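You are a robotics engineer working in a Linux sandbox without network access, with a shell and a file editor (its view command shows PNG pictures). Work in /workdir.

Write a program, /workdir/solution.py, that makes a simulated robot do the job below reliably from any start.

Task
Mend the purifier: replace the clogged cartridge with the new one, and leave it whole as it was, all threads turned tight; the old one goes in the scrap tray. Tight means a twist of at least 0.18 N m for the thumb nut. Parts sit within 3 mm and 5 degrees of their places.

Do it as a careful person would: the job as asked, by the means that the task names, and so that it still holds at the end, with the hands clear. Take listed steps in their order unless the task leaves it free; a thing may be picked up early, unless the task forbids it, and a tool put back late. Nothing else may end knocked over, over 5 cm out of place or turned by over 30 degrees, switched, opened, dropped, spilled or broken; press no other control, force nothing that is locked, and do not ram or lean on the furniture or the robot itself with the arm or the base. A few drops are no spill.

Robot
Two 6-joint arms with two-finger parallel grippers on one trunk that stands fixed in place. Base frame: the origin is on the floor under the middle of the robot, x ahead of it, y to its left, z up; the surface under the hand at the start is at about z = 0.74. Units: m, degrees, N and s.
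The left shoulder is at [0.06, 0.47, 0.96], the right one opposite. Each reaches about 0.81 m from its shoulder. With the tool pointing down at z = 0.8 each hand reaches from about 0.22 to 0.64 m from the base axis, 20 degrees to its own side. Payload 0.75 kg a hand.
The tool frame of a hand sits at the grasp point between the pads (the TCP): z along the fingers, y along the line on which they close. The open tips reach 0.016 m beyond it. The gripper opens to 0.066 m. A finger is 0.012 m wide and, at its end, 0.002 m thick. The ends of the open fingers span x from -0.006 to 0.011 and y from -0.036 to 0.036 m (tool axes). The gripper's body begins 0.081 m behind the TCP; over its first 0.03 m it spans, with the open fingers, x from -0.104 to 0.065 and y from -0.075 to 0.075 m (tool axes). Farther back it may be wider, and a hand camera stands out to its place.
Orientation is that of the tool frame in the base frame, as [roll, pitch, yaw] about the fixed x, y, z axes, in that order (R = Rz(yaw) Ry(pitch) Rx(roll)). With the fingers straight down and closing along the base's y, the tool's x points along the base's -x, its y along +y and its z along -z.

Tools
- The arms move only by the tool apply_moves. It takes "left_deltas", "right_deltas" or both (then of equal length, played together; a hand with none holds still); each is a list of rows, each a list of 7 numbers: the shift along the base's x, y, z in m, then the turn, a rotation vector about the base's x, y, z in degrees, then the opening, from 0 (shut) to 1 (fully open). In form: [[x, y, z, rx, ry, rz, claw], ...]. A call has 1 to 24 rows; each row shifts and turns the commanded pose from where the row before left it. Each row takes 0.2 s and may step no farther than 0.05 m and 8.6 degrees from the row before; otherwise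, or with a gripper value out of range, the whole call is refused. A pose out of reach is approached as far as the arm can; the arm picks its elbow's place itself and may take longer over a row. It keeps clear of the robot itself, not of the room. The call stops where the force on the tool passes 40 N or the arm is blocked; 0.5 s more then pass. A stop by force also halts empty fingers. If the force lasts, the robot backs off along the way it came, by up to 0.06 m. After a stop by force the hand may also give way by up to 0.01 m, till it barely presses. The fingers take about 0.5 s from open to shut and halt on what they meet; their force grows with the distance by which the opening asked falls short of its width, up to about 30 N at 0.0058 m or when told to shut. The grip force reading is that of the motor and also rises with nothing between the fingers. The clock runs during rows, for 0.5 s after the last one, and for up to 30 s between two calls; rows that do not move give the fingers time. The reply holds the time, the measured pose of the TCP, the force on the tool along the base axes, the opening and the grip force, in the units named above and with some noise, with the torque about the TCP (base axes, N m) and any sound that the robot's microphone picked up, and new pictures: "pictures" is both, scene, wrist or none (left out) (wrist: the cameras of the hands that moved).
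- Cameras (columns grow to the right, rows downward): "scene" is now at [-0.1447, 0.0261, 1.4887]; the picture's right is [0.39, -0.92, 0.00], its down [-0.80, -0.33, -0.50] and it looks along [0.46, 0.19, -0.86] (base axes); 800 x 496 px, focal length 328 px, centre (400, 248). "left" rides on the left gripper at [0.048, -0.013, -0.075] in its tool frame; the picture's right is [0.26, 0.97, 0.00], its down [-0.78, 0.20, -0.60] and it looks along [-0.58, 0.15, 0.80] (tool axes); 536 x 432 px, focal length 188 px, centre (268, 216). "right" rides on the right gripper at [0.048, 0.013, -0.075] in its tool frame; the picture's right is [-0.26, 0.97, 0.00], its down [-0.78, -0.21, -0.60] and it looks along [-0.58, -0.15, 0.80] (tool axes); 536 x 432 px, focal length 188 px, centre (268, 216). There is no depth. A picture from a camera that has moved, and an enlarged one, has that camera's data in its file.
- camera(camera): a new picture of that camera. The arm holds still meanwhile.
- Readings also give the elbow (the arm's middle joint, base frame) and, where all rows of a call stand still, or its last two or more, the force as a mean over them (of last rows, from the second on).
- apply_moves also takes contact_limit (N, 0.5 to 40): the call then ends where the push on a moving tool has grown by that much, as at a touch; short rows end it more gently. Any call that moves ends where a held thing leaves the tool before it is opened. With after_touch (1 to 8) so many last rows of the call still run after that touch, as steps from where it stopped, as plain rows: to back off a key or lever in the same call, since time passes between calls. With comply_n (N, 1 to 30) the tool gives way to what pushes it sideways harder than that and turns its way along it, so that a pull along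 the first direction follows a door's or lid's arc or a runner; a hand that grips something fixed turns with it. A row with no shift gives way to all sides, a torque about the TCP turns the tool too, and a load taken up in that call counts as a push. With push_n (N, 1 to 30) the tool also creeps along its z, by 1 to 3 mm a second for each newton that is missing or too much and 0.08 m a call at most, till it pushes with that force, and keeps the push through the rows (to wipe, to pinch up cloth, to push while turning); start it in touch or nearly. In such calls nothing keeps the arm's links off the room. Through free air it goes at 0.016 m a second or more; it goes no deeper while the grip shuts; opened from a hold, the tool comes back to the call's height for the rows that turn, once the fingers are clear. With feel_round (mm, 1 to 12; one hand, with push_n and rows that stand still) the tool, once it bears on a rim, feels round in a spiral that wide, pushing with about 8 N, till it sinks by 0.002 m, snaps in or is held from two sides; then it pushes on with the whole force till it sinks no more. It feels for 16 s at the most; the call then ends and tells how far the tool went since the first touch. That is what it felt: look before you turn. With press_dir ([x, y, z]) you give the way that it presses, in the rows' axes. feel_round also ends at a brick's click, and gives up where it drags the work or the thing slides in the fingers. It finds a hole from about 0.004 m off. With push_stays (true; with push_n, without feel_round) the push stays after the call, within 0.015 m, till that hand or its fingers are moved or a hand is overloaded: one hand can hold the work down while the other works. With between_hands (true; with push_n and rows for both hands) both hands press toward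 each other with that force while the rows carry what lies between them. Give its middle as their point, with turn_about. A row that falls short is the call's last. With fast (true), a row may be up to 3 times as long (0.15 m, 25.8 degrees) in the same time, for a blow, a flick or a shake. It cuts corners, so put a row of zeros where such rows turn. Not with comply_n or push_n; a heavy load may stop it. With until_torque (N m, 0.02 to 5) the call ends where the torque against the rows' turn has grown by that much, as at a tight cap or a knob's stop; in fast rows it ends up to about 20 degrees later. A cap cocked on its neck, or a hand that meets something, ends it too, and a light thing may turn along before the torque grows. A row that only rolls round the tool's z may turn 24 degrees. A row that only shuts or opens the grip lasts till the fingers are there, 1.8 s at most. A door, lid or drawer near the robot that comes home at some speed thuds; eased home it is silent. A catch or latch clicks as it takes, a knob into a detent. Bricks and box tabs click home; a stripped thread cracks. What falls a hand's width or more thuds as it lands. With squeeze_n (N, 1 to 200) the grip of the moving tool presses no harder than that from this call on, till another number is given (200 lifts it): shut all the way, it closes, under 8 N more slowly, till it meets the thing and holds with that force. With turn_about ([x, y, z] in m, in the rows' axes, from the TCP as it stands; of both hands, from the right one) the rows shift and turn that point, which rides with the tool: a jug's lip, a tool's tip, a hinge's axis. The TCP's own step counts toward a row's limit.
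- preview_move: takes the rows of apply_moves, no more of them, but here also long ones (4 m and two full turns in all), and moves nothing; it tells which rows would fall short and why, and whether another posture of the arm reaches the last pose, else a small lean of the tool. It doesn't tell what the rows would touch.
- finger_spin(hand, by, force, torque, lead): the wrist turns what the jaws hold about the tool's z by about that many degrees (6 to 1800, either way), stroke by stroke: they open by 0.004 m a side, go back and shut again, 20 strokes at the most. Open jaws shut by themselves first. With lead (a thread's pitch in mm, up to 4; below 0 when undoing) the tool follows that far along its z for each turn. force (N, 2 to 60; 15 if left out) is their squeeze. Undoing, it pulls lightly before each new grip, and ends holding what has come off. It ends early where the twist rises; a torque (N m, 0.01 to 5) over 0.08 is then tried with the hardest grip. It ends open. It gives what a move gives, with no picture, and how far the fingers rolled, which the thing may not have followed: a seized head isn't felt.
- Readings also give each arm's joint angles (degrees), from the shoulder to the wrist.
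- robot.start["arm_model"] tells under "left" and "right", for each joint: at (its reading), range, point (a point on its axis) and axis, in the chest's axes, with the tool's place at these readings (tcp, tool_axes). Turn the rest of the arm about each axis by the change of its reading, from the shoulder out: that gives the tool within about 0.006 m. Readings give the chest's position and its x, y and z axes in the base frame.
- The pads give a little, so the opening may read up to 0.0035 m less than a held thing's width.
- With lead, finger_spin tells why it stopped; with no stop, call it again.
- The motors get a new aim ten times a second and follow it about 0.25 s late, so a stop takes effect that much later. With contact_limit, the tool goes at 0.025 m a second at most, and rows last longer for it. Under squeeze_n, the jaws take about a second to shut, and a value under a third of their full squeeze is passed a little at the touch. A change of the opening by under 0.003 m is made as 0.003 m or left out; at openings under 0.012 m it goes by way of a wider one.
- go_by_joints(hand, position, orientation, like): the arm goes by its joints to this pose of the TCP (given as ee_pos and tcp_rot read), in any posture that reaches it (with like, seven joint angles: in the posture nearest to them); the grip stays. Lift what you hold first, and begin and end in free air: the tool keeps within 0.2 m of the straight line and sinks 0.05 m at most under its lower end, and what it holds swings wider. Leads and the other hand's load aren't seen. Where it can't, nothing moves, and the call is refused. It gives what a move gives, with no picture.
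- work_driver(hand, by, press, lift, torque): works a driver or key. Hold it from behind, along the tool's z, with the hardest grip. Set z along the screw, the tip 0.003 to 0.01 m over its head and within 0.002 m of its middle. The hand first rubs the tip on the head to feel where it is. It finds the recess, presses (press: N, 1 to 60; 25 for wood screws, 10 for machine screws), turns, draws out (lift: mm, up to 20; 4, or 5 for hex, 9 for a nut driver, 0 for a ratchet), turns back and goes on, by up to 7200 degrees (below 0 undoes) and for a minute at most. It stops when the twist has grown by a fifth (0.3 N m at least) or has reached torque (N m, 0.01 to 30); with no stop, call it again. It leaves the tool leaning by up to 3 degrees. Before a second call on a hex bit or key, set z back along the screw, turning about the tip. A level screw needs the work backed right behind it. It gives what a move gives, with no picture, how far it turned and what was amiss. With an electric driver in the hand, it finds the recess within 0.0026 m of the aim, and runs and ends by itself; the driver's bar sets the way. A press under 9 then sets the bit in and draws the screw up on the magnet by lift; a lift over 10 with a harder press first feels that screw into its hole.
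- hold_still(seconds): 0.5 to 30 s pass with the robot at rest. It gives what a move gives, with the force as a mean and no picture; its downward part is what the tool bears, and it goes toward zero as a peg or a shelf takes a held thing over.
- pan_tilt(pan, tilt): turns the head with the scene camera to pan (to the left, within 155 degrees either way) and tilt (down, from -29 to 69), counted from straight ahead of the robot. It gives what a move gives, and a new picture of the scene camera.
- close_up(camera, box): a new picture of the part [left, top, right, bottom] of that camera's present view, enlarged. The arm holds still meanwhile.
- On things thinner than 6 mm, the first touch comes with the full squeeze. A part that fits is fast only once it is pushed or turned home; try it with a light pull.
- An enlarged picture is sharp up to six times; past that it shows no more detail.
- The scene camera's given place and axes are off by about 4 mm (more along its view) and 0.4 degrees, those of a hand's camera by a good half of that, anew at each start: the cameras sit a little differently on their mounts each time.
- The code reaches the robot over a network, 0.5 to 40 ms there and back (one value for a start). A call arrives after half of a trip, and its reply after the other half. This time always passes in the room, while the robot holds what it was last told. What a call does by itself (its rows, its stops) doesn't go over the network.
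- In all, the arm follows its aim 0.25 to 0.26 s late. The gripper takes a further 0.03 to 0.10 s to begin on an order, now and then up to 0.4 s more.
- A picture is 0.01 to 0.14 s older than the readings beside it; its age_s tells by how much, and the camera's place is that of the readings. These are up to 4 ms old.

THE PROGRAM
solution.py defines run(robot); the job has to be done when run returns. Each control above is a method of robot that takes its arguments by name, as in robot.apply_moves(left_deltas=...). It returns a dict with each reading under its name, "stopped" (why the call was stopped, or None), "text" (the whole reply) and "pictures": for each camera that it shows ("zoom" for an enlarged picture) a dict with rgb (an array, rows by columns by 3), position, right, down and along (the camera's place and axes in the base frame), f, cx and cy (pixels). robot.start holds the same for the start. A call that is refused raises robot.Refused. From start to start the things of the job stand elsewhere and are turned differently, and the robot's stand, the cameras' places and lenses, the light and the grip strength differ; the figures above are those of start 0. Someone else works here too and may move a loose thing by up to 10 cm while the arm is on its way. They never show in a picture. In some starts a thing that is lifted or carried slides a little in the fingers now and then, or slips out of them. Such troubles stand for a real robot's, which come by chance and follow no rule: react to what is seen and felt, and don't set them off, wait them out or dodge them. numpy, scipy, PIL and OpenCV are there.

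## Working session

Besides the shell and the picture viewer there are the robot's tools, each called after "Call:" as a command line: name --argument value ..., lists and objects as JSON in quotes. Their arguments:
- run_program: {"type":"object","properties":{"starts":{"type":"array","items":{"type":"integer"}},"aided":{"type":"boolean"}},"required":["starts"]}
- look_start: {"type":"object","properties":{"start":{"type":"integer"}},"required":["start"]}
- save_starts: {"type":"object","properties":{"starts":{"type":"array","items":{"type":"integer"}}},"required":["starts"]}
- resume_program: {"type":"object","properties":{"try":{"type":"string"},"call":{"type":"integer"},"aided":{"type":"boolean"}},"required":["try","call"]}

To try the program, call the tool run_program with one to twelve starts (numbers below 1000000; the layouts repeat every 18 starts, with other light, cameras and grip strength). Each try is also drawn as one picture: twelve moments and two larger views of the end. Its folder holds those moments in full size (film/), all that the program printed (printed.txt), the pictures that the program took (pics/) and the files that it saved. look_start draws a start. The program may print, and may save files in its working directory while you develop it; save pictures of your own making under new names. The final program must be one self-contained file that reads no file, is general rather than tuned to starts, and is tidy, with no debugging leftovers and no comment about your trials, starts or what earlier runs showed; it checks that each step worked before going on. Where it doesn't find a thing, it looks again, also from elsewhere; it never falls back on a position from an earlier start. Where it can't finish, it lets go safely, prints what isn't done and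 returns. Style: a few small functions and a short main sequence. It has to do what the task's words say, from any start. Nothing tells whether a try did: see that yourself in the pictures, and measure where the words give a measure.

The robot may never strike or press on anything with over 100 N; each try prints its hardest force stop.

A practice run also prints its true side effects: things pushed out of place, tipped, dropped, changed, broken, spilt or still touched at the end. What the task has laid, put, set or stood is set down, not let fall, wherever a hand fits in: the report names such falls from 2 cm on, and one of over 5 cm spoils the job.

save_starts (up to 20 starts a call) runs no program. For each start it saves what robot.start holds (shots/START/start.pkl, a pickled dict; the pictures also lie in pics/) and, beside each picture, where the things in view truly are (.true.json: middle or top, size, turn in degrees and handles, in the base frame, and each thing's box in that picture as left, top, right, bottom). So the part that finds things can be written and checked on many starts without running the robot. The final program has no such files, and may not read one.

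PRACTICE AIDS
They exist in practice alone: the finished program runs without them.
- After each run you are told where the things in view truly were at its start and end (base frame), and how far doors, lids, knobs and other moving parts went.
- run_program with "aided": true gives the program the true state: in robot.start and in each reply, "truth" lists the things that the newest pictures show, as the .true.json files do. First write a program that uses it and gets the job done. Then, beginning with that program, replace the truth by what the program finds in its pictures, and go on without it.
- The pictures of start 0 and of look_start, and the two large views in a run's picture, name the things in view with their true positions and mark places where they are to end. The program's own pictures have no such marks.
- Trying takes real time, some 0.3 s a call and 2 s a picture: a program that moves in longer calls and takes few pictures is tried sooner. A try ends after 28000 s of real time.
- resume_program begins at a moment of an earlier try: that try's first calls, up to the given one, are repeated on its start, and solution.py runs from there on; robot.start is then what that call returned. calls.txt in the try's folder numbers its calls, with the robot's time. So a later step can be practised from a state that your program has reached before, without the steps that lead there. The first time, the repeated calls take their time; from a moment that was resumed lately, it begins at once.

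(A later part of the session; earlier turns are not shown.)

```bash
cd /workdir && cat part1.py part2.py part3.py harness.py > solution.py && python dev/undefined.py; ls resume.txt; cat dev/brief.py; cat dev/log.sh
```

```text
unused set() lines 1417 long []
import sys,re
for run in sys.argv[1:]:
    out=[]; L=open(f'/workdir/runs/{run}/out.txt').read().split('\n')
    for i,l in enumerate(L):
        if l.startswith('< find'):
            n=[float(x) for x in re.findall(r'-?\d+\.?\d*(?:e-?\d+)?',l.replace('float64',''))]
            q=re.search(r'q=(\S+)',L[i-1])
            out.append(f"{'L' if abs(n[5])<.5 else 'U' if 'True' in l else 'S'}({n[0]*1000:.0f},{n[1]*1000:.0f},{n[2]*1000-740:.0f} q{q and q.group(1)}"+(f" t{n[-1]:.0f} d{((n[0]-n[-5])**2+(n[1]-n[-4])**2)**.5*1000:.0f})" if len(n)>10 else ')'))
        elif l.startswith('> lay'): out.append('lay')
        elif l.startswith('RECOV'): out.append('OK\n  ')
        elif l.startswith('!!') or 'Traceback' in l: out.append(f'[{i}:'+l[11:70].replace('the thumb nut','nut').replace(' out of the fingers','')+']')
    print(run,' '.join(out[2:]))
#!/bin/bash
# log.sh RUN FROM TO
sed -n "$2,$3p" /workdir/runs/$1/out.txt | grep -v -E '^   #[0-9]+ (close_up|camera) *$' | sed -E 's/np.float64//g; s/ +$//; s/, /,/g; s/^ +//; s/purifier base/pb/g; s/thumb nut/nut/g' | cut -c1-${4:-200}
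```

```bash
cd /workdir && cp part1.py dev/part1_v9.py && cp part2.py dev/part2_v9.py && cp part3.py dev/part3_v9.py
```

```text
(no output)
```

Call:
run_program --starts '[152,162,150,148,164,171,163,177,178,165,167,175]' --aided true

```text
start 152: the program ran to its end; ended at 902 s after 730 calls; force stops 0; side effects: none; picture: runs/025_start152/film.png
truly, at the start (base frame, m): purifier base middle [0.424, 0.094, 0.811], turned -24.0 degrees; centring ring middle [0.417, 0.097, 0.766], turned -24.0 degrees; centring ring middle [0.417, 0.097, 0.834], turned -24.0 degrees; carbon block middle [0.417, 0.097, 0.849], turned -24.0 degrees; clear housing middle [0.417, 0.097, 0.812], turned -24.0 degrees; housing lid middle [0.417, 0.097, 0.864], turned -24.0 degrees; new cartridge middle [0.403, 0.359, 0.759], turned 173.0 degrees; thumb nut middle [0.417, 0.097, 0.879], turned -24.0 degrees; clogged cartridge middle [0.417, 0.097, 0.8], turned -24.0 degrees; filter scrap top [0.339, -0.302, 0.744], turned -83.0 degrees; parts board middle [0.373, 0.253, 0.752], turned -90.0 degrees; leaflet middle [0.545, -0.222, 0.873], turned -88.0 degrees; scrap tray middle [0.339, -0.302, 0.755], turned -83.0 degrees
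truly, at the end (base frame, m): purifier base middle [0.424, 0.094, 0.811], turned -24.0 degrees; centring ring middle [0.417, 0.096, 0.766], turned -24.0 degrees; centring ring middle [0.418, 0.096, 0.834], turned -8.0 degrees; carbon block middle [0.233, 0.132, 0.751], turned -170.0 degrees; clear housing middle [0.285, 0.09, 0.79], turned -115.0 degrees; housing lid middle [0.285, 0.09, 0.842], turned -115.0 degrees; new cartridge middle [0.417, 0.097, 0.8], turned 12.0 degrees; thumb nut middle [0.476, 0.319, 0.747], turned -112.0 degrees; clogged cartridge middle [0.335, -0.299, 0.774], turned 12.0 degrees; filter scrap top [0.339, -0.302, 0.744], turned -83.0 degrees; scrap tray middle [0.339, -0.302, 0.755], turned -83.0 degrees; parts board middle [0.373, 0.253, 0.752], turned -90.0 degrees; leaflet middle [0.545, -0.222, 0.873], turned -88.0 degrees
Mishap: the new cartridge slipped out of the fingers
Mishap: the carbon block is not where it was
Mishap: the left arm does not get to its place
Mishap: the left arm does not get to its place
Mishap: the left arm does not get to its place
Mishap: the left arm does not get to its place
Mishap: the left arm does not get to its place
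Mishap: the left arm does not get to its place
Not done: put the carbon block on; put the housing with its lid on; start the thumb nut on its thread; turn the thumb nu

start 162: the program ran to its end; ended at 918 s after 746 calls; force stops 0; side effects: none; picture: runs/025_start162/film.png
truly, at the start (base frame, m): purifier base middle [0.506, 0.182, 0.811], turned -75.0 degrees; centring ring middle [0.504, 0.189, 0.766], turned -75.0 degrees; centring ring middle [0.504, 0.189, 0.834], turned -75.0 degrees; carbon block middle [0.504, 0.189, 0.849], turned -75.0 degrees; clear housing middle [0.504, 0.189, 0.812], turned -75.0 degrees; housing lid middle [0.504, 0.189, 0.864], turned -75.0 degrees; new cartridge middle [0.442, 0.328, 0.78], turned 44.0 degrees; thumb nut middle [0.504, 0.189, 0.879], turned -75.0 degrees; clogged cartridge middle [0.504, 0.189, 0.8], turned -75.0 degrees; filter scrap top [0.411, -0.176, 0.744], turned -96.0 degrees; scrap tray middle [0.411, -0.176, 0.755], turned -96.0 degrees; parts board middle [0.41, 0.337, 0.752], turned -91.0 degrees; leaflet middle [0.608, -0.157, 0.873], turned -90.0 degrees
truly, at the end (base frame, m): purifier base middle [0.503, 0.182, 0.811], turned -74.0 degrees; centring ring middle [0.501, 0.19, 0.766], turned -74.0 degrees; centring ring middle [0.502, 0.19, 0.834], turned -73.0 degrees; carbon block middle [0.502, 0.19, 0.849], turned -62.0 degrees; clear housing middle [0.502, 0.19, 0.812], turned -75.0 degrees; housing lid middle [0.501, 0.19, 0.864], turned -74.0 degrees; new cartridge middle [0.502, 0.189, 0.8], turned 47.0 degrees; thumb nut middle [0.501, 0.19, 0.879], turned 94.0 degrees; clogged cartridge middle [0.41, -0.185, 0.774], turned 177.0 degrees;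 filter scrap top [0.411, -0.176, 0.744], turned -96.0 degrees; parts board middle [0.41, 0.337, 0.752], turned -91.0 degrees; scrap tray middle [0.411, -0.176, 0.755], turned -96.0 degrees
Mishap: the thumb nut does not show on the rod
Mishap: the carbon block slipped out of the fingers

start 150: the program ran to its end; ended at 968 s after 765 calls; force stops 0; side effects: none; picture: runs/025_start150/film.png
truly, at the start (base frame, m): purifier base middle [0.413, -0.058, 0.811], turned -92.0 degrees; centring ring middle [0.413, -0.051, 0.766], turned -92.0 degrees; centring ring middle [0.413, -0.051, 0.834], turned -92.0 degrees; carbon block middle [0.413, -0.051, 0.849], turned -92.0 degrees; clear housing middle [0.413, -0.051, 0.812], turned -92.0 degrees; housing lid middle [0.413, -0.051, 0.864], turned -92.0 degrees; new cartridge middle [0.498, 0.174, 0.759], turned -50.0 degrees; thumb nut middle [0.413, -0.051, 0.879], turned -92.0 degrees; clogged cartridge middle [0.413, -0.051, 0.8], turned -92.0 degrees; filter scrap top [0.375, -0.411, 0.744], turned -85.0 degrees; leaflet middle [0.61, -0.274, 0.873], turned -93.0 degrees; parts board middle [0.419, 0.102, 0.752], turned -56.0 degrees; scrap tray middle [0.375, -0.411, 0.755], turned -85.0 degrees
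truly, at the end (base frame, m): purifier base middle [0.413, -0.057, 0.811], turned -92.0 degrees; centring ring middle [0.414, -0.05, 0.766], turned -91.0 degrees; centring ring middle [0.414, -0.05, 0.834], turned -89.0 degrees; carbon block middle [0.414, -0.05, 0.849], turned -91.0 degrees; clear housing middle [0.414, -0.049, 0.812], turned -93.0 degrees; housing lid middle [0.413, -0.05, 0.864], turned -93.0 degrees; new cartridge middle [0.414, -0.05, 0.8], turned 65.0 degrees; thumb nut middle [0.413, -0.05, 0.879], turned -87.0 degrees; clogged cartridge middle [0.369, -0.396, 0.774], turned -62.0 degrees; filter scrap top [0.375, -0.411, 0.744], turned -85.0 degrees; scrap tray middle [0.375, -0.411, 0.755], turned -85.0 degrees; leaflet middle [0.61, -0.274, 0.873], turned -93.0 degrees; parts board middle [0.419, 0.102, 0.752], turned -56.0 degrees

start 148: the program ran to its end; ended at 1058 s after 806 calls; force stops 0; side effects: none; picture: runs/025_start148/film.png
truly, at the start (base frame, m): purifier base middle [0.479, 0.078, 0.811], turned -138.0 degrees; centring ring middle [0.485, 0.083, 0.766], turned -138.0 degrees; centring ring middle [0.485, 0.083, 0.834], turned -138.0 degrees; carbon block middle [0.485, 0.083, 0.849], turned -138.0 degrees; clear housing middle [0.485, 0.083, 0.812], turned -138.0 degrees; housing lid middle [0.485, 0.083, 0.864], turned -138.0 degrees; new cartridge middle [0.512, 0.219, 0.759], turned 82.0 degrees; thumb nut middle [0.485, 0.083, 0.879], turned -138.0 degrees; clogged cartridge middle [0.485, 0.083, 0.8], turned -138.0 degrees; filter scrap top [0.375, -0.314, 0.744], turned -70.0 degrees; parts board middle [0.408, 0.25, 0.752], turned -90.0 degrees; scrap tray middle [0.375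, -0.314, 0.755], turned -70.0 degrees; leaflet middle [0.625, -0.253, 0.873], turned -82.0 degrees
truly, at the end (base frame, m): purifier base middle [0.479, 0.078, 0.811], turned -137.0 degrees; centring ring middle [0.486, 0.084, 0.766], turned -137.0 degrees; centring ring middle [0.486, 0.084, 0.834], turned -109.0 degrees; carbon block middle [0.486, 0.084, 0.849], turned -136.0 degrees; clear housing middle [0.486, 0.084, 0.812], turned -138.0 degrees; housing lid middle [0.485, 0.084, 0.864], turned -138.0 degrees; new cartridge middle [0.486, 0.084, 0.8], turned -132.0 degrees; thumb nut middle [0.485, 0.083, 0.879], turned -111.0 degrees; clogged cartridge middle [0.382, -0.323, 0.774], turned -168.0 degrees; filter scrap top [0.375, -0.314, 0.744], turned -70.0 degrees; scrap tray middle [0.375, -0.314, 0.755], turned -70.0 degrees; parts board middle [0.408, 0.25, 0.752], turned -90.0 degrees; leaflet middle [0.625, -0.253, 0.873], turned -82.0 degrees

start 164: the program ran to its end; ended at 1022 s after 825 calls; force stops 0; side effects: none; picture: runs/025_start164/film.png
truly, at the start (base frame, m): purifier base middle [0.378, -0.032, 0.811], turned -63.0 degrees; carbon block middle [0.375, -0.025, 0.849], turned -63.0 degrees; clear housing middle [0.375, -0.025, 0.812], turned -63.0 degrees; housing lid middle [0.375, -0.025, 0.864], turned -63.0 degrees; new cartridge middle [0.476, 0.297, 0.78], turned 63.0 degrees; thumb nut middle [0.375, -0.025, 0.879], turned -63.0 degrees; clogged cartridge middle [0.375, -0.025, 0.8], turned -63.0 degrees; filter scrap top [0.415, -0.267, 0.744], turned -92.0 degrees; scrap tray middle [0.415, -0.267, 0.755], turned -92.0 degrees; leaflet middle [0.661, -0.204, 0.873], turned -83.0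 degrees; parts board middle [0.501, 0.253, 0.752], turned -122.0 degrees
truly, at the end (base frame, m): purifier base middle [0.37, -0.03, 0.811], turned -55.0 degrees; centring ring middle [0.367, -0.024, 0.834], turned -53.0 degrees; carbon block middle [0.367, -0.024, 0.849], turned 125.0 degrees; clear housing middle [0.367, -0.024, 0.812], turned -55.0 degrees; housing lid middle [0.366, -0.024, 0.864], turned -55.0 degrees; new cartridge middle [0.367, -0.024, 0.8], turned 25.0 degrees; thumb nut middle [0.366, -0.023, 0.879], turned -24.0 degrees; clogged cartridge middle [0.414, -0.274, 0.774], turned -59.0 degrees; filter scrap top [0.415, -0.267, 0.744], turned -92.0 degrees; scrap tray middle [0.415, -0.267, 0.755], turned -92.0 degrees; parts board middle [0.501, 0.253, 0.752], turned -122.0 degrees
Mishap: the carbon block is not where it was

start 171: the program ran to its end; ended at 1371 s after 1183 calls; force stops 0; side effects: none; picture: runs/025_start171/film.png
truly, at the start (base frame, m): purifier base middle [0.426, -0.132, 0.811], turned -139.0 degrees; centring ring middle [0.432, -0.127, 0.766], turned -139.0 degrees; centring ring middle [0.432, -0.127, 0.834], turned -139.0 degrees; carbon block middle [0.432, -0.127, 0.849], turned -139.0 degrees; clear housing middle [0.432, -0.127, 0.812], turned -139.0 degrees; housing lid middle [0.432, -0.127, 0.864], turned -139.0 degrees; new cartridge middle [0.428, 0.143, 0.78], turned -37.0 degrees; thumb nut middle [0.432, -0.127, 0.879], turned -139.0 degrees; clogged cartridge middle [0.432, -0.127, 0.8], turned -139.0 degrees; filter scrap top [0.443, -0.374, 0.744], turned -98.0 degrees; parts board middle [0.477, 0.137, 0.752], turned -110.0 degrees; scrap tray middle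 [0.443, -0.374, 0.755], turned -98.0 degrees; leaflet middle [0.659, -0.265, 0.873], turned -94.0 degrees
truly, at the end (base frame, m): purifier base middle [0.427, -0.131, 0.811], turned -140.0 degrees; centring ring middle [0.433, -0.126, 0.766], turned -141.0 degrees; centring ring middle [0.432, -0.126, 0.834], turned -138.0 degrees; carbon block middle [0.432, -0.126, 0.849], turned -126.0 degrees; clear housing middle [0.432, -0.125, 0.812], turned -137.0 degrees; housing lid middle [0.432, -0.126, 0.864], turned -145.0 degrees; new cartridge middle [0.433, -0.125, 0.8], turned 137.0 degrees; thumb nut middle [0.432, -0.126, 0.879], turned -124.0 degrees; clogged cartridge middle [0.442, -0.379, 0.774], turned 130.0 degrees; filter scrap top [0.443, -0.374, 0.744], turned -98.0 degrees; scrap tray middle [0.443, -0.374, 0.755], turned -98.0 degrees; parts board middle [0.477, 0.137, 0.752], turned -110.0 degrees
Mishap: the centring ring does not go down the rod
Mishap: the centring ring does not go down the rod
Mishap: the carbon block is not where it was

start 163: the program ran to its end; ended at 1062 s after 828 calls; force stops 0; side effects: none; picture: runs/025_start163/film.png
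truly, at the start (base frame, m): purifier base middle [0.352, 0.033, 0.811], turned -126.0 degrees; centring ring middle [0.356, 0.039, 0.766], turned -126.0 degrees; centring ring middle [0.356, 0.039, 0.834], turned -126.0 degrees; carbon block middle [0.356, 0.039, 0.849], turned -126.0 degrees; clear housing middle [0.356, 0.039, 0.812], turned -126.0 degrees; housing lid middle [0.356, 0.039, 0.864], turned -126.0 degrees; new cartridge middle [0.416, 0.297, 0.759], turned 4.0 degrees; thumb nut middle [0.356, 0.039, 0.879], turned -126.0 degrees; clogged cartridge middle [0.356, 0.039, 0.8], turned -126.0 degrees; filter scrap top [0.379, -0.326, 0.744], turned -71.0 degrees; parts board middle [0.407, 0.195, 0.752], turned -91.0 degrees; scrap tray middle [0.379, -0.326, 0.755], turned -71.0 degrees; leaflet middle [0.623, -0.235, 0.873], turned -94.0 degrees
truly, at the end (base frame, m): purifier base middle [0.353, 0.032, 0.811], turned -125.0 degrees; centring ring middle [0.358, 0.038, 0.766], turned -126.0 degrees; centring ring middle [0.358, 0.038, 0.834], turned -127.0 degrees; carbon block middle [0.358, 0.038, 0.849], turned -128.0 degrees; clear housing middle [0.358, 0.038, 0.812], turned -126.0 degrees; housing lid middle [0.357, 0.038, 0.864], turned -124.0 degrees; new cartridge middle [0.358, 0.038, 0.8], turned -41.0 degrees; thumb nut middle [0.357, 0.038, 0.879], turned -114.0 degrees; clogged cartridge middle [0.381, -0.332, 0.774], turned -175.0 degrees; filter scrap top [0.38, -0.326, 0.744], turned -71.0 degrees; scrap tray middle [0.38, -0.326, 0.755], turned -71.0 degrees; parts board middle [0.407, 0.195, 0.752], turned -91.0 degrees; leaflet middle [0.623, -0.235, 0.873], turned -94.0 degrees

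start 177: the program ran to its end; ended at 1043 s after 806 calls; force stops 0; side effects: none; picture: runs/025_start177/film.png
truly, at the start (base frame, m): purifier base middle [0.383, 0.022, 0.811], turned -97.0 degrees; centring ring middle [0.384, 0.029, 0.766], turned -97.0 degrees; centring ring middle [0.384, 0.029, 0.834], turned -97.0 degrees; carbon block middle [0.384, 0.029, 0.849], turned -97.0 degrees; clear housing middle [0.384, 0.029, 0.812], turned -97.0 degrees; housing lid middle [0.384, 0.029, 0.864], turned -97.0 degrees; new cartridge middle [0.442, 0.33, 0.759], turned -166.0 degrees; thumb nut middle [0.384, 0.029, 0.879], turned -97.0 degrees; clogged cartridge middle [0.384, 0.029, 0.8], turned -97.0 degrees; filter scrap top [0.438, -0.282, 0.744], turned -98.0 degrees; parts board middle [0.5, 0.217, 0.752], turned -98.0 degrees; scrap tray middle [0.438, -0.282, 0.755], turned -98.0 degrees; leaflet middle [0.703, -0.132, 0.873], turned -85.0 degrees
truly, at the end (base frame, m): purifier base middle [0.384, 0.022, 0.811], turned -97.0 degrees; centring ring middle [0.385, 0.029, 0.766], turned -97.0 degrees; centring ring middle [0.385, 0.029, 0.834], turned -98.0 degrees; carbon block middle [0.384, 0.03, 0.849], turned -98.0 degrees; clear housing middle [0.384, 0.03, 0.812], turned -98.0 degrees; housing lid middle [0.384, 0.03, 0.864], turned -98.0 degrees; new cartridge middle [0.385, 0.029, 0.8], turned 97.0 degrees; thumb nut middle [0.385, 0.029, 0.879], turned -99.0 degrees; clogged cartridge middle [0.441, -0.28, 0.774], turned 159.0 degrees; filter scrap top [0.438, -0.282, 0.744], turned -98.0 degrees; scrap tray middle [0.438, -0.282, 0.755], turned -98.0 degrees; parts board middle [0.5, 0.217, 0.752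], turned -98.0 degrees

start 178: the program ran to its end; ended at 975 s after 735 calls; force stops 0; side effects: none; picture: runs/025_start178/film.png
truly, at the start (base frame, m): purifier base middle [0.355, 0.131, 0.811], turned -43.0 degrees; centring ring middle [0.349, 0.136, 0.766], turned -43.0 degrees; centring ring middle [0.349, 0.136, 0.834], turned -43.0 degrees; carbon block middle [0.349, 0.136, 0.849], turned -43.0 degrees; clear housing middle [0.349, 0.136, 0.812], turned -43.0 degrees; housing lid middle [0.349, 0.136, 0.864], turned -43.0 degrees; new cartridge middle [0.393, 0.423, 0.76], turned 4.0 degrees; thumb nut middle [0.349, 0.136, 0.879], turned -43.0 degrees; clogged cartridge middle [0.349, 0.136, 0.8], turned -43.0 degrees; filter scrap top [0.347, -0.172, 0.744], turned -62.0 degrees; scrap tray middle [0.347, -0.172, 0.755], turned -62.0 degrees; leaflet middle [0.623, -0.151, 0.873], turned -89.0 degrees; parts board middle [0.417, 0.319, 0.752], turned -90.0 degrees
truly, at the end (base frame, m): purifier base middle [0.355, 0.131, 0.811], turned -43.0 degrees; centring ring middle [0.349, 0.136, 0.766], turned -43.0 degrees; centring ring middle [0.349, 0.136, 0.834], turned -41.0 degrees; carbon block middle [0.348, 0.136, 0.849], turned -58.0 degrees; clear housing middle [0.348, 0.137, 0.812], turned -44.0 degrees; housing lid middle [0.349, 0.136, 0.864], turned -44.0 degrees; new cartridge middle [0.348, 0.137, 0.8], turned -3.0 degrees; thumb nut middle [0.349, 0.136, 0.879], turned -38.0 degrees; clogged cartridge middle [0.344, -0.173, 0.774], turned -151.0 degrees; filter scrap top [0.347, -0.172, 0.744], turned -62.0 degrees; parts board middle [0.417, 0.319, 0.752], turned -90.0 degrees; scrap tray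 middle [0.347, -0.172, 0.755], turned -62.0 degrees

start 165: the program ran to its end; ended at 864 s after 669 calls; force stops 0; side effects: none; picture: runs/025_start165/film.png
truly, at the start (base frame, m): purifier base middle [0.336, 0.028, 0.811], turned -55.0 degrees; centring ring middle [0.331, 0.035, 0.766], turned -55.0 degrees; centring ring middle [0.331, 0.035, 0.834], turned -55.0 degrees; carbon block middle [0.331, 0.035, 0.849], turned -55.0 degrees; clear housing middle [0.331, 0.035, 0.812], turned -55.0 degrees; housing lid middle [0.331, 0.035, 0.864], turned -55.0 degrees; new cartridge middle [0.32, 0.219, 0.78], turned 138.0 degrees; thumb nut middle [0.331, 0.035, 0.879], turned -55.0 degrees; clogged cartridge middle [0.331, 0.035, 0.8], turned -55.0 degrees; filter scrap top [0.347, -0.356, 0.744], turned -66.0 degrees; parts board middle [0.36, 0.2, 0.752], turned -73.0 degrees; leaflet middle [0.573, -0.287, 0.873], turned -97.0 degrees; scrap tray middle [0.347, -0.356, 0.755], turned -66.0 degrees
truly, at the end (base frame, m): purifier base middle [0.336, 0.028, 0.811], turned -55.0 degrees; centring ring middle [0.332, 0.034, 0.766], turned -55.0 degrees; centring ring middle [0.331, 0.034, 0.834], turned -55.0 degrees; carbon block middle [0.332, 0.034, 0.849], turned -55.0 degrees; clear housing middle [0.332, 0.033, 0.812], turned -55.0 degrees; housing lid middle [0.332, 0.033, 0.864], turned -56.0 degrees; new cartridge middle [0.332, 0.034, 0.8], turned -176.0 degrees; thumb nut middle [0.332, 0.034, 0.879], turned -43.0 degrees; clogged cartridge middle [0.351, -0.364, 0.774], turned 167.0 degrees; filter scrap top [0.347, -0.356, 0.744], turned -66.0 degrees; scrap tray middle [0.347, -0.356, 0.755], turned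 -66.0 degrees; parts board middle [0.36, 0.2, 0.752], turned -73.0 degrees; leaflet middle [0.573, -0.287, 0.873], turned -97.0 degrees

start 167: the program ran to its end; ended at 682 s after 570 calls; force stops 0; side effects: none; picture: runs/025_start167/film.png
truly, at the start (base frame, m): purifier base middle [0.358, 0.121, 0.811], turned -131.0 degrees; centring ring middle [0.363, 0.127, 0.766], turned -131.0 degrees; centring ring middle [0.363, 0.127, 0.834], turned -131.0 degrees; carbon block middle [0.363, 0.127, 0.849], turned -131.0 degrees; clear housing middle [0.363, 0.127, 0.812], turned -131.0 degrees; housing lid middle [0.363, 0.127, 0.864], turned -131.0 degrees; new cartridge middle [0.459, 0.324, 0.78], turned 142.0 degrees; thumb nut middle [0.363, 0.127, 0.879], turned -131.0 degrees; clogged cartridge middle [0.363, 0.127, 0.8], turned -131.0 degrees; filter scrap top [0.375, -0.232, 0.744], turned -96.0 degrees; scrap tray middle [0.375, -0.232, 0.755], turned -96.0 degrees; leaflet middle [0.591, -0.189, 0.873], turned -86.0 degrees; parts board middle [0.408, 0.291, 0.752], turned -104.0 degrees
truly, at the end (base frame, m): purifier base middle [0.358, 0.121, 0.811], turned -131.0 degrees; centring ring middle [0.363, 0.126, 0.766], turned -131.0 degrees; centring ring middle [0.2, 0.136, 0.744], turned -28.0 degrees; carbon block middle [0.269, 0.364, 0.751], turned -91.0 degrees; clear housing middle [0.253, 0.23, 0.79], turned -119.0 degrees; housing lid middle [0.253, 0.229, 0.842], turned -118.0 degrees; new cartridge middle [0.364, 0.126, 0.8], turned 99.0 degrees; thumb nut middle [0.504, 0.242, 0.747], turned 141.0 degrees; clogged cartridge middle [0.374, -0.229, 0.774], turned -164.0 degrees; filter scrap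 top [0.375, -0.232, 0.744], turned -96.0 degrees; scrap tray middle [0.375, -0.232, 0.755], turned -96.0 degrees; parts board middle [0.408, 0.291, 0.752], turned -103.0 degrees; leaflet middle [0.591, -0.189, 0.873], turned -86.0 degrees
Mishap: the fingers missed the centring ring
Mishap: the fingers missed the centring ring
Mishap: the fingers missed the centring ring
Mishap: the centring ring slipped out of the fingers
Mishap: the centring ring slipped out of the fingers
Mishap: no hand fits in where the centring ring lies
Mishap: no hand fits in where the centring ring lies
Not done: put the centring ring on; put the carbon block on; put the housing with its lid on; start the thumb nut on its

start 175: the program ran to its end; ended at 891 s after 696 calls; force stops 0; side effects: none; picture: runs/025_start175/film.png
truly, at the start (base frame, m): purifier base middle [0.316, 0.005, 0.811], turned -58.0 degrees; centring ring middle [0.312, 0.011, 0.766], turned -58.0 degrees; centring ring middle [0.312, 0.011, 0.834], turned -58.0 degrees; carbon block middle [0.312, 0.011, 0.849], turned -58.0 degrees; clear housing middle [0.312, 0.011, 0.812], turned -58.0 degrees; housing lid middle [0.312, 0.011, 0.864], turned -58.0 degrees; new cartridge middle [0.393, 0.24, 0.78], turned 104.0 degrees; thumb nut middle [0.312, 0.011, 0.879], turned -58.0 degrees; clogged cartridge middle [0.312, 0.011, 0.8], turned -58.0 degrees; filter scrap top [0.408, -0.315, 0.744], turned -84.0 degrees; leaflet middle [0.587, -0.181, 0.873], turned -91.0 degrees; parts board middle [0.421, 0.227, 0.752], turned -97.0 degrees; scrap tray middle [0.408, -0.315, 0.755], turned -84.0 degrees
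truly, at the end (base frame, m): purifier base middle [0.315, 0.005, 0.811], turned -59.0 degrees; centring ring middle [0.311, 0.012, 0.766], turned -59.0 degrees; centring ring middle [0.312, 0.012, 0.834], turned -74.0 degrees; carbon block middle [0.312, 0.012, 0.849], turned -56.0 degrees; clear housing middle [0.312, 0.011, 0.812], turned -60.0 degrees; housing lid middle [0.311, 0.012, 0.864], turned -59.0 degrees; new cartridge middle [0.312, 0.011, 0.8], turned 151.0 degrees; thumb nut middle [0.311, 0.012, 0.879], turned -93.0 degrees; clogged cartridge middle [0.411, -0.322, 0.774], turned -173.0 degrees; filter scrap top [0.409, -0.315, 0.744], turned -84.0 degrees; scrap tray middle [0.409, -0.315, 0.755], turned -84.0 degrees; parts board middle [0.421, 0.227, 0.752], turned -97.0 degrees; leaflet middle [0.587, -0.181, 0.873], turned -91.0 degrees
```

```bash
cd /workdir && for r in 152 167 171 162 164; do echo == $r; grep -n -E '^(!!|> |< find|< free_spot|Trace)' runs/025_start$r/out.txt | cut -c1-150 | tr '\n' ';' | sed 's/np.float64//g' | cut -c1-3500; echo; done
```

```text
== 152
1:> survey ;6:> calibrate_camera left;10:> calibrate_camera right;14:> find  purifier;23:< find (array([0.4259, 0.1288, 0.7364]), array([-0.0003, -0.0744,  0.9972]), False, []);24:> calibrate  right;54:> calibrate  left;95:> find_tray ;99:> tray_middle ;103:> find  new cartridge;153:< find (array([0.4129, 0.329 , 0.76  ]), array([ 0.0779,  0.997 , -0.0022]), False, []);154:> pick  left new cartridge;167:> take  left new cartridge;171:> hand_over  left;188:> take  right new cartridge;195:> hand_over  right;210:> take  left new cartridge;218:> free_spot  left new cartridge ;219:< free_spot (array([0.26, 0.31, 0.74]), (0.0));220:> set_down  left ;223:!! Mishap: the new cartridge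 slipped out of the fingers;224:> back_off  left;228:> back_off  right;229:> find  new cartridge;244:< find (array([0.2837, 0.0387, 0.7615]), array([ 0.2658,  0.964 , -0.    ]), False, []);245:> pick  left new cartridge;262:> take  left new cartridge;266:> hand_over  left;282:> take  right new cartridge;289:> hand_over  right;304:> take  left new cartridge;312:> free_spot  left new cartridge ;313:< free_spot (array([0.26, 0.31, 0.74]), (0.0));314:> set_down  left ;319:> see_held left;325:> lower left   ;336:> free_spot  left carbon block  ;337:< free_spot (array([0.27, 0.22, 0.74]), (0.0));338:> free_spot  left housing with its lid  ;339:< free_spot (array([0.3 , 0.09, 0.74]), (0.0));340:> free_spot  left thumb nut  ;341:< free_spot (array([0.49, 0.32, 0.74]), (0.0));342:> unscrew ;343:> grip_nut  ;344:> hover_over_nut ;367:> grip_nut  ;381:> grip_nut  ;398:> grip_nut  ;411:> grip_nut  ;426:> grip_nut  ;439:> comes_away left;445:> grip_nut  ;458:> comes_away left;465:> set_down  left ;471:> see_held left;476:> lower left   ;489:> pick  left housing with its lid;503:> take  left housing with its lid;507:> set_down  left ;512:> see_held left;522:> lower left   ;535:> pick  left carbon block;553:> take  left carbon block;557:> set_down  left ;563:> see_held left;569:> lower left   ;577:> pick  left centring ring;590:> take  left centring ring;594:> set_down  left ;599:> see_held left;607:> lower left   ;618:> pick  left clogged cartridge;635:> take  left clogged cartridge;639:> scrap  clogged cartridge;640:> hand_over  left;657:> take  right clogged cartridge;669:> tray_middle ;671:> set_down  right ;675:> see_held right;681:> lower right   ;694:> pick  left new cartridge;707:> take  left new cartridge;711:> thread  new cartridge;712:> over_rod   ;716:> see_held left;730:>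 lower left   ;788:> pick  left centring ring;804:> take  left centring ring;808:> thread  centring ring;809:> over_rod   ;813:> see_held left;827:> lower left   ;861:> pick  left carbon block;871:!! Mishap: the carbon block is not where it was;872:> back_off  left;874:> back_off  right;875:> find  carbon block;895:< find (array([0.2467, 0.1306, 0.7389]), array([-0.0024,  0.0016,  1.    ]), False, [('carbon block', [0.233, 0.132, 0.751], -170.0, 0)]);896:> stand_up  carbon block;897:> free_spot  left carbon block ;898:< free_spot (array([0.32, 0.33, 0.74]), (0.0));899:> pick  left carbon block ;913:!! Mishap: the left arm does not get to its place;914:> back_off  left;916:> back_off  right;917:> find  carbon block;936:< find (array([0.2468, 0.1308, 0.739 ]), array([-0.003 ,  0.0015,  1.    ]), False, [('carbon block', [0.233, 0.132, 0.751], -170.0, 0)]);937:> stand_up  carbon block;938:> free_spot  left carbon block ;939:< free_spot (array([0.32, 0.33, 0.74]), (0.0));940:> pick  left carbon block ;953

== 167
1:> survey ;6:> calibrate_camera left;10:> calibrate_camera right;14:> find  purifier;23:< find (array([0.3714, 0.1324, 0.7463]), array([-0.0171, -0.0192,  0.9997]), False, []);24:> calibrate  right;54:> calibrate  left;95:> find_tray ;99:> tray_middle ;103:> find  new cartridge;153:< find (array([0.4559, 0.321 , 0.7528]), array([ 0.0003, -0.001 ,  1.    ]), False, []);154:> free_spot  left carbon block  ;155:< free_spot (array([0.29, 0.36, 0.74]), (0.0));156:> free_spot  left housing with its lid  ;157:< free_spot (array([0.25, 0.23, 0.74]), (0.0));158:> free_spot  left thumb nut  ;159:< free_spot (array([0.5 , 0.24, 0.74]), (0.0));160:> unscrew ;161:> grip_nut  ;162:> hover_over_nut ;184:> grip_nut  ;198:> grip_nut  ;214:> grip_nut  ;229:> grip_nut  ;230:> hover_over_nut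 ;254:> grip_nut  ;265:> comes_away left;271:> grip_nut  ;284:> comes_away left;290:> grip_nut  ;302:> comes_away left;310:> set_down  left ;316:> see_held left;322:> lower left   ;335:> pick  left housing with its lid;351:> take  left housing with its lid;355:> set_down  left ;360:> see_held left;365:> lower left   ;375:> pick  left carbon block;391:> take  left carbon block;395:> set_down  left ;400:> see_held left;405:> lower left   ;416:> pick  left centring ring;430:> take  left centring ring;434:> set_down  left ;439:> see_held left;447:> lower left   ;458:> pick  left clogged cartridge;471:> take  left clogged cartridge;475:> scrap  clogged cartridge;476:> hand_over  left;492:> take  right clogged cartridge;504:> tray_middle ;506:> set_down  right ;510:> see_held right;515:> lower right   ;530:> pick  left new cartridge;545:> take  left new cartridge;549:> thread  new cartridge;550:> over_rod   ;554:> see_held left;568:> lower left   ;626:> pick  left centring ring;639:> take  left centring ring;641:!! Mishap: the fingers missed the centring ring;642:> back_off  left;645:> back_off  right;646:> find  centring ring;667:< find (array([0.2844, 0.343 , 0.765 ]), array([-0.0003, -0.0001,  1.    ]), False, [('centring ring', [0.363, 0.126, 0.766], -131.0, 0), ('centri;668:> stand_up  centring ring;669:> pick  left centring ring;682:> take  left centring ring;684:!! Mishap: the fingers missed the centring ring;685:> back_off  left;688:> back_off  right;689:> find  centring ring;710:< find (array([0.2698, 0.3481, 0.7662]), array([-0.0008,  0.0001,  1.    ]), False, [('centring ring', [0.363, 0.126, 0.766], -131.0, 0), ('centri;711:> stand_up  centring ring;712:> pick  left centring ring;725:> take  left centring ring;727:!! Mishap: the fingers missed the centring ring;728:>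 back_off  left;731:> back_off  right;732:> find  centring ring;753:< find (array([0.2652, 0.3647, 0.7666]), array([-0.0006, -0.    ,  1.    ]), False, [('centring ring', [0.363, 0.126, 0.766], -131.0, 0), ('centri;754:> stand_up  centring ring;755:> pick  left centring ring;769:> take  left centring ring;773:!! Mishap: the centring ring slipped out of the fingers;774:> back_off  left;778:> back_off  right;779:> find  centring ring;799:< find (array([0.2653, 0.3629, 0.7653]), array([-0.0004, -0.    ,  1.    ]), False, [('centring ring', [0.363, 0.126, 0.766], -131.0, 0), ('centri;800:> stand_up  centring ring;801:> pick  left centring ring;814:> take  left centring ring;818:> thread  centring ring;819:> over_rod   ;823:!! Mishap: the centring ring slipped out of the fingers;824:> back_off  left;828:> back_off  right;829:> find  centring ring;849:< find (array([0.199 , 0.1367, 0.7443]), array([0.0005, 

== 171
1:> survey ;6:> calibrate_camera left;10:> calibrate_camera right;14:> find  purifier;23:< find (array([ 0.4255, -0.1081,  0.7278]), array([ 0.0583, -0.0216,  0.9981]), False, []);24:> calibrate  left;52:> calibrate  right;93:> find_tray ;97:> tray_middle ;102:> tray_middle ;106:> find  new cartridge;121:< find (array([0.4361, 0.1402, 0.7541]), array([-0.0021,  0.0009,  1.    ]), False, []);122:> pick  left new cartridge;138:> take  left new cartridge;142:> hand_over  left;158:> take  right new cartridge;166:> free_spot  right new cartridge ;167:< free_spot (array([ 0.3 , -0.39,  0.74]), (0.0));168:> set_down  right ;173:> see_held right;180:> lower right   ;190:> free_spot  right carbon block  ;191:< free_spot (array([ 0.31, -0.51,  0.74]), (0.0));192:> free_spot  right housing with its lid  ;193:< free_spot (array([ 0.3 , -0.29,  0.74]), (0.0));194:> free_spot  right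 thumb nut  ;195:< free_spot (array([ 0.38, -0.55,  0.74]), (0.0));196:> unscrew ;197:> grip_nut  ;198:> hover_over_nut ;222:> grip_nut  ;235:> grip_nut  ;251:> grip_nut  ;267:> grip_nut  ;282:> grip_nut  ;294:> comes_away right;300:> grip_nut  ;311:> comes_away right;319:> set_down  right ;325:> see_held right;333:> lower right   ;346:> pick  right housing with its lid;359:> take  right housing with its lid;363:> set_down  right ;368:> see_held right;373:> lower right   ;385:> pick  right carbon block;398:> take  right carbon block;402:> set_down  right ;407:> see_held right;415:> lower right   ;426:> pick  right centring ring;442:> take  right centring ring;446:> set_down  right ;451:> see_held right;456:> lower right   ;467:> pick  right clogged cartridge;483:> take  right clogged cartridge;487:> scrap  clogged cartridge;492:> tray_middle ;494:> set_down  right ;498:> see_held right;506:> lower right   ;521:> pick  right new cartridge;536:> take  right new cartridge;540:> thread  new cartridge;541:> over_rod   ;545:> see_held right;562:> lower right   ;620:> pick  right centring ring;633:> take  right centring ring;637:> thread  centring ring;638:> over_rod   ;642:> see_held right;659:> lower right   ;663:> see_held right;672:> lower right   ;678:> see_held right;686:> lower right   ;694:> see_held right;702:> lower right   ;708:> see_held right;715:> lower right   ;722:> see_held right;730:> lower right   ;737:> see_held right;746:> lower right   ;752:> see_held right;761:> lower right   ;770:> see_held right;779:> lower right   ;786:> see_held right;795:> lower right   ;803:> see_held right;812:> lower right   ;818:> see_held right;827:> lower right   ;834:> see_held right;843:> lower right   ;850:> see_held right;859:> lower right   ;866:> see_held right;874:> lower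 right   ;881:> see_held right;890:> lower right   ;896:> see_held right;902:!! Mishap: the centring ring does not go down the rod;903:> back_off  left;904:> back_off  right;906:> stand_up  centring ring;907:> thread  centring ring;908:> over_rod   ;910:> see_held right;927:> lower right   ;932:> see_held right;941:> lower right   ;947:> see_held right;955:> lower right   ;962:> see_held right;971:> lower right   ;978:> see_held right;986:> lower right   ;994:> see_held right;1003:> lower right   ;1009:> see_held right;1018:> lower right   ;1026:> see_held right;1035:> lower right   ;1043:> see_held right;1050:> lower right   ;1058:> see_held right;1067:> lower right   ;1075:> see_held right;1084:> lower right   ;1090:> see_held right;1098:> lower right   ;1105:> see_held right;1114:> lower right   ;1122:>

== 162
1:> survey ;6:> calibrate_camera left;10:> calibrate_camera right;14:> find  purifier;23:< find (array([0.5234, 0.1956, 0.7487]), array([-0.0359, -0.0277,  0.999 ]), False, []);24:> calibrate  right;54:> calibrate  left;95:> find_tray ;99:> tray_middle ;103:> find  new cartridge;153:< find (array([0.442 , 0.3307, 0.7522]), array([-0.0009,  0.0009,  1.    ]), False, []);154:> free_spot  left carbon block  ;155:< free_spot (array([0.27, 0.33, 0.74]), (0.0));156:> free_spot  left housing with its lid  ;157:< free_spot (array([0.26, 0.2 , 0.74]), (0.0));158:> free_spot  left thumb nut  ;159:< free_spot (array([0.31, 0.42, 0.74]), (0.0));160:> unscrew ;161:> grip_nut  ;162:> hover_over_nut ;175:!! Mishap: the thumb nut does not show on the rod;176:> back_off  left;178:> back_off  right;179:> unscrew ;180:> grip_nut  ;181:> hover_over_nut ;204:> grip_nut  ;219:> grip_nut  ;234:> grip_nut  ;248:> grip_nut  ;263:> grip_nut  ;278:> grip_nut  ;297:> comes_away left;306:>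 set_down  left ;312:> see_held left;320:> lower left   ;332:> pick  left housing with its lid;347:> take  left housing with its lid;351:> set_down  left ;356:> see_held left;364:> lower left   ;375:> pick  left carbon block;391:> take  left carbon block;395:!! Mishap: the carbon block slipped out of the fingers;396:> back_off  left;400:> back_off  right;401:> pick  left carbon block;417:> take  left carbon block;421:> set_down  left ;426:> see_held left;434:> lower left   ;445:> pick  left centring ring;458:> take  left centring ring;462:> set_down  left ;467:> see_held left;475:> lower left   ;486:> pick  left clogged cartridge;502:> take  left clogged cartridge;506:> scrap  clogged cartridge;507:> hand_over  left;524:> take  right clogged cartridge;536:> tray_middle ;538:> set_down  right ;542:> see_held right;548:> lower right   ;562:> pick  left new cartridge;580:> take  left new cartridge;584:> thread  new cartridge;585:> over_rod   ;589:> see_held left;605:> lower left   ;640:> see_held left;646:> lower left   ;676:> pick  left centring ring;692:> take  left centring ring;696:> thread  centring ring;697:> over_rod   ;701:> see_held left;718:> lower left   ;753:> pick  left carbon block;768:> take  left carbon block;772:> thread  carbon block;773:> over_rod   ;777:> see_held left;792:> lower left   ;825:> pick  left housing with its lid;840:> take  left housing with its lid;844:> thread  housing with its lid;845:> over_rod   ;849:> see_held left;864:> lower left   ;887:> pick  left thumb nut;902:> take  left thumb nut;906:> start_nut  thumb nut;907:> over_rod   ;912:> see_held left;924:> lower left   ;933:> comes_away left;939:> tighten ;940:> grip_nut  ;956:> grip_nut  ;971:> grip_nut  ;986:> grip_nut  ;1002:> grip_nut  ;1019:> grip_nut  ;1039:> grip_nut  ;1060:>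 back_off  left;1064:> back_off  right;

== 164
1:> survey ;6:> calibrate_camera left;10:> calibrate_camera right;14:> find  purifier;24:< find (array([ 0.3745, -0.0166,  0.738 ]), array([ 0.0081, -0.0027,  1.    ]), False, []);25:> calibrate  left;53:> calibrate  right;94:> find_tray ;98:> tray_middle ;103:> tray_middle ;107:> find  new cartridge;157:< find (array([0.4795, 0.2959, 0.7531]), array([-0.0014, -0.0005,  1.    ]), False, []);158:> pick  left new cartridge;174:> take  left new cartridge;178:> hand_over  left;194:> take  right new cartridge;202:> free_spot  right new cartridge ;203:< free_spot (array([ 0.3 , -0.39,  0.74]), (6.000000000000001));204:> set_down  right ;209:> see_held right;214:> lower right   ;225:> free_spot  right carbon block  ;226:< free_spot (array([ 0.31, -0.51,  0.74]), (6.000000000000001));227:> free_spot  right housing with its lid  ;228:< free_spot (array([ 0.41, -0.42,  0.74]), (6.000000000000001));229:> free_spot  right thumb nut  ;230:< free_spot (array([ 0.28, -0.28,  0.74]), (6.000000000000001));231:> unscrew ;232:> grip_nut  ;233:> hover_over_nut ;255:> grip_nut  ;270:> grip_nut  ;282:> grip_nut  ;299:> grip_nut  ;313:> comes_away right;321:> grip_nut  ;334:> comes_away right;340:> grip_nut  ;353:> comes_away right;363:> set_down  right ;369:> see_held right;376:> lower right   ;388:> pick  right housing with its lid;404:> take  right housing with its lid;408:> set_down  right ;413:> see_held right;419:> lower right   ;431:> pick  right carbon block;447:> take  right carbon block;451:> set_down  right ;456:> see_held right;463:> lower right   ;475:> pick  right centring ring;491:> take  right centring ring;495:> set_down  right ;500:> see_held right;508:> lower right   ;519:> pick  right clogged cartridge;536:> take  right clogged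 cartridge;540:> scrap  clogged cartridge;545:> tray_middle ;547:> set_down  right ;551:> see_held right;559:> lower right   ;573:> pick  right new cartridge;587:> take  right new cartridge;591:> thread  new cartridge;592:> over_rod   ;596:> see_held right;613:> lower right   ;647:> see_held right;653:> lower right   ;659:> see_held right;665:> lower right   ;671:> see_held right;677:> lower right   ;708:> pick  right centring ring;721:> take  right centring ring;725:> thread  centring ring;726:> over_rod   ;730:> see_held right;747:> lower right   ;754:> see_held right;763:> lower right   ;774:> see_held right;780:> lower right   ;806:> pick  right carbon block;816:!! Mishap: the carbon block is not where it was;817:> back_off  left;818:> back_off  right;820:> find  carbon block;839:< find (array([ 0.325 , -0.4431,  0.7403]), array([-0.0032, -0.0017,  1.    ]), False, [('carbon block', [0.321, -0.442, 0.751], -112.0, 0)]);840:> stand_up  carbon block;841:> free_spot  right carbon block ;842:< free_spot (array([ 0.5 , -0.54,  0.74]), (6.000000000000001));843:> pick  right carbon block ;863:> take  right carbon block;867:> lay  right  ;873:> lower right   ;893:> find  carbon block;912:< find (array([ 0.4995, -0.541 ,  0.7399]), array([-0.0032, -0.0004,  1.    ]), False, [('carbon block', [0.495, -0.541, 0.751], 83.0, 0)]);913:> pick  right carbon block;928:> take  right carbon block;932:> thread  carbon block;933:> over_rod   ;937:> see_held right;954:> lower right   ;984:> pick  right housing with its lid;998:> take  right housing with its lid;1002:> thread  housing with its lid;1003:> over_rod   ;1007:> see_held right;1023:> lower right   ;1046:> pick  right thumb nut;1059:> take  right thumb nut;1063:> start_nut  t
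```

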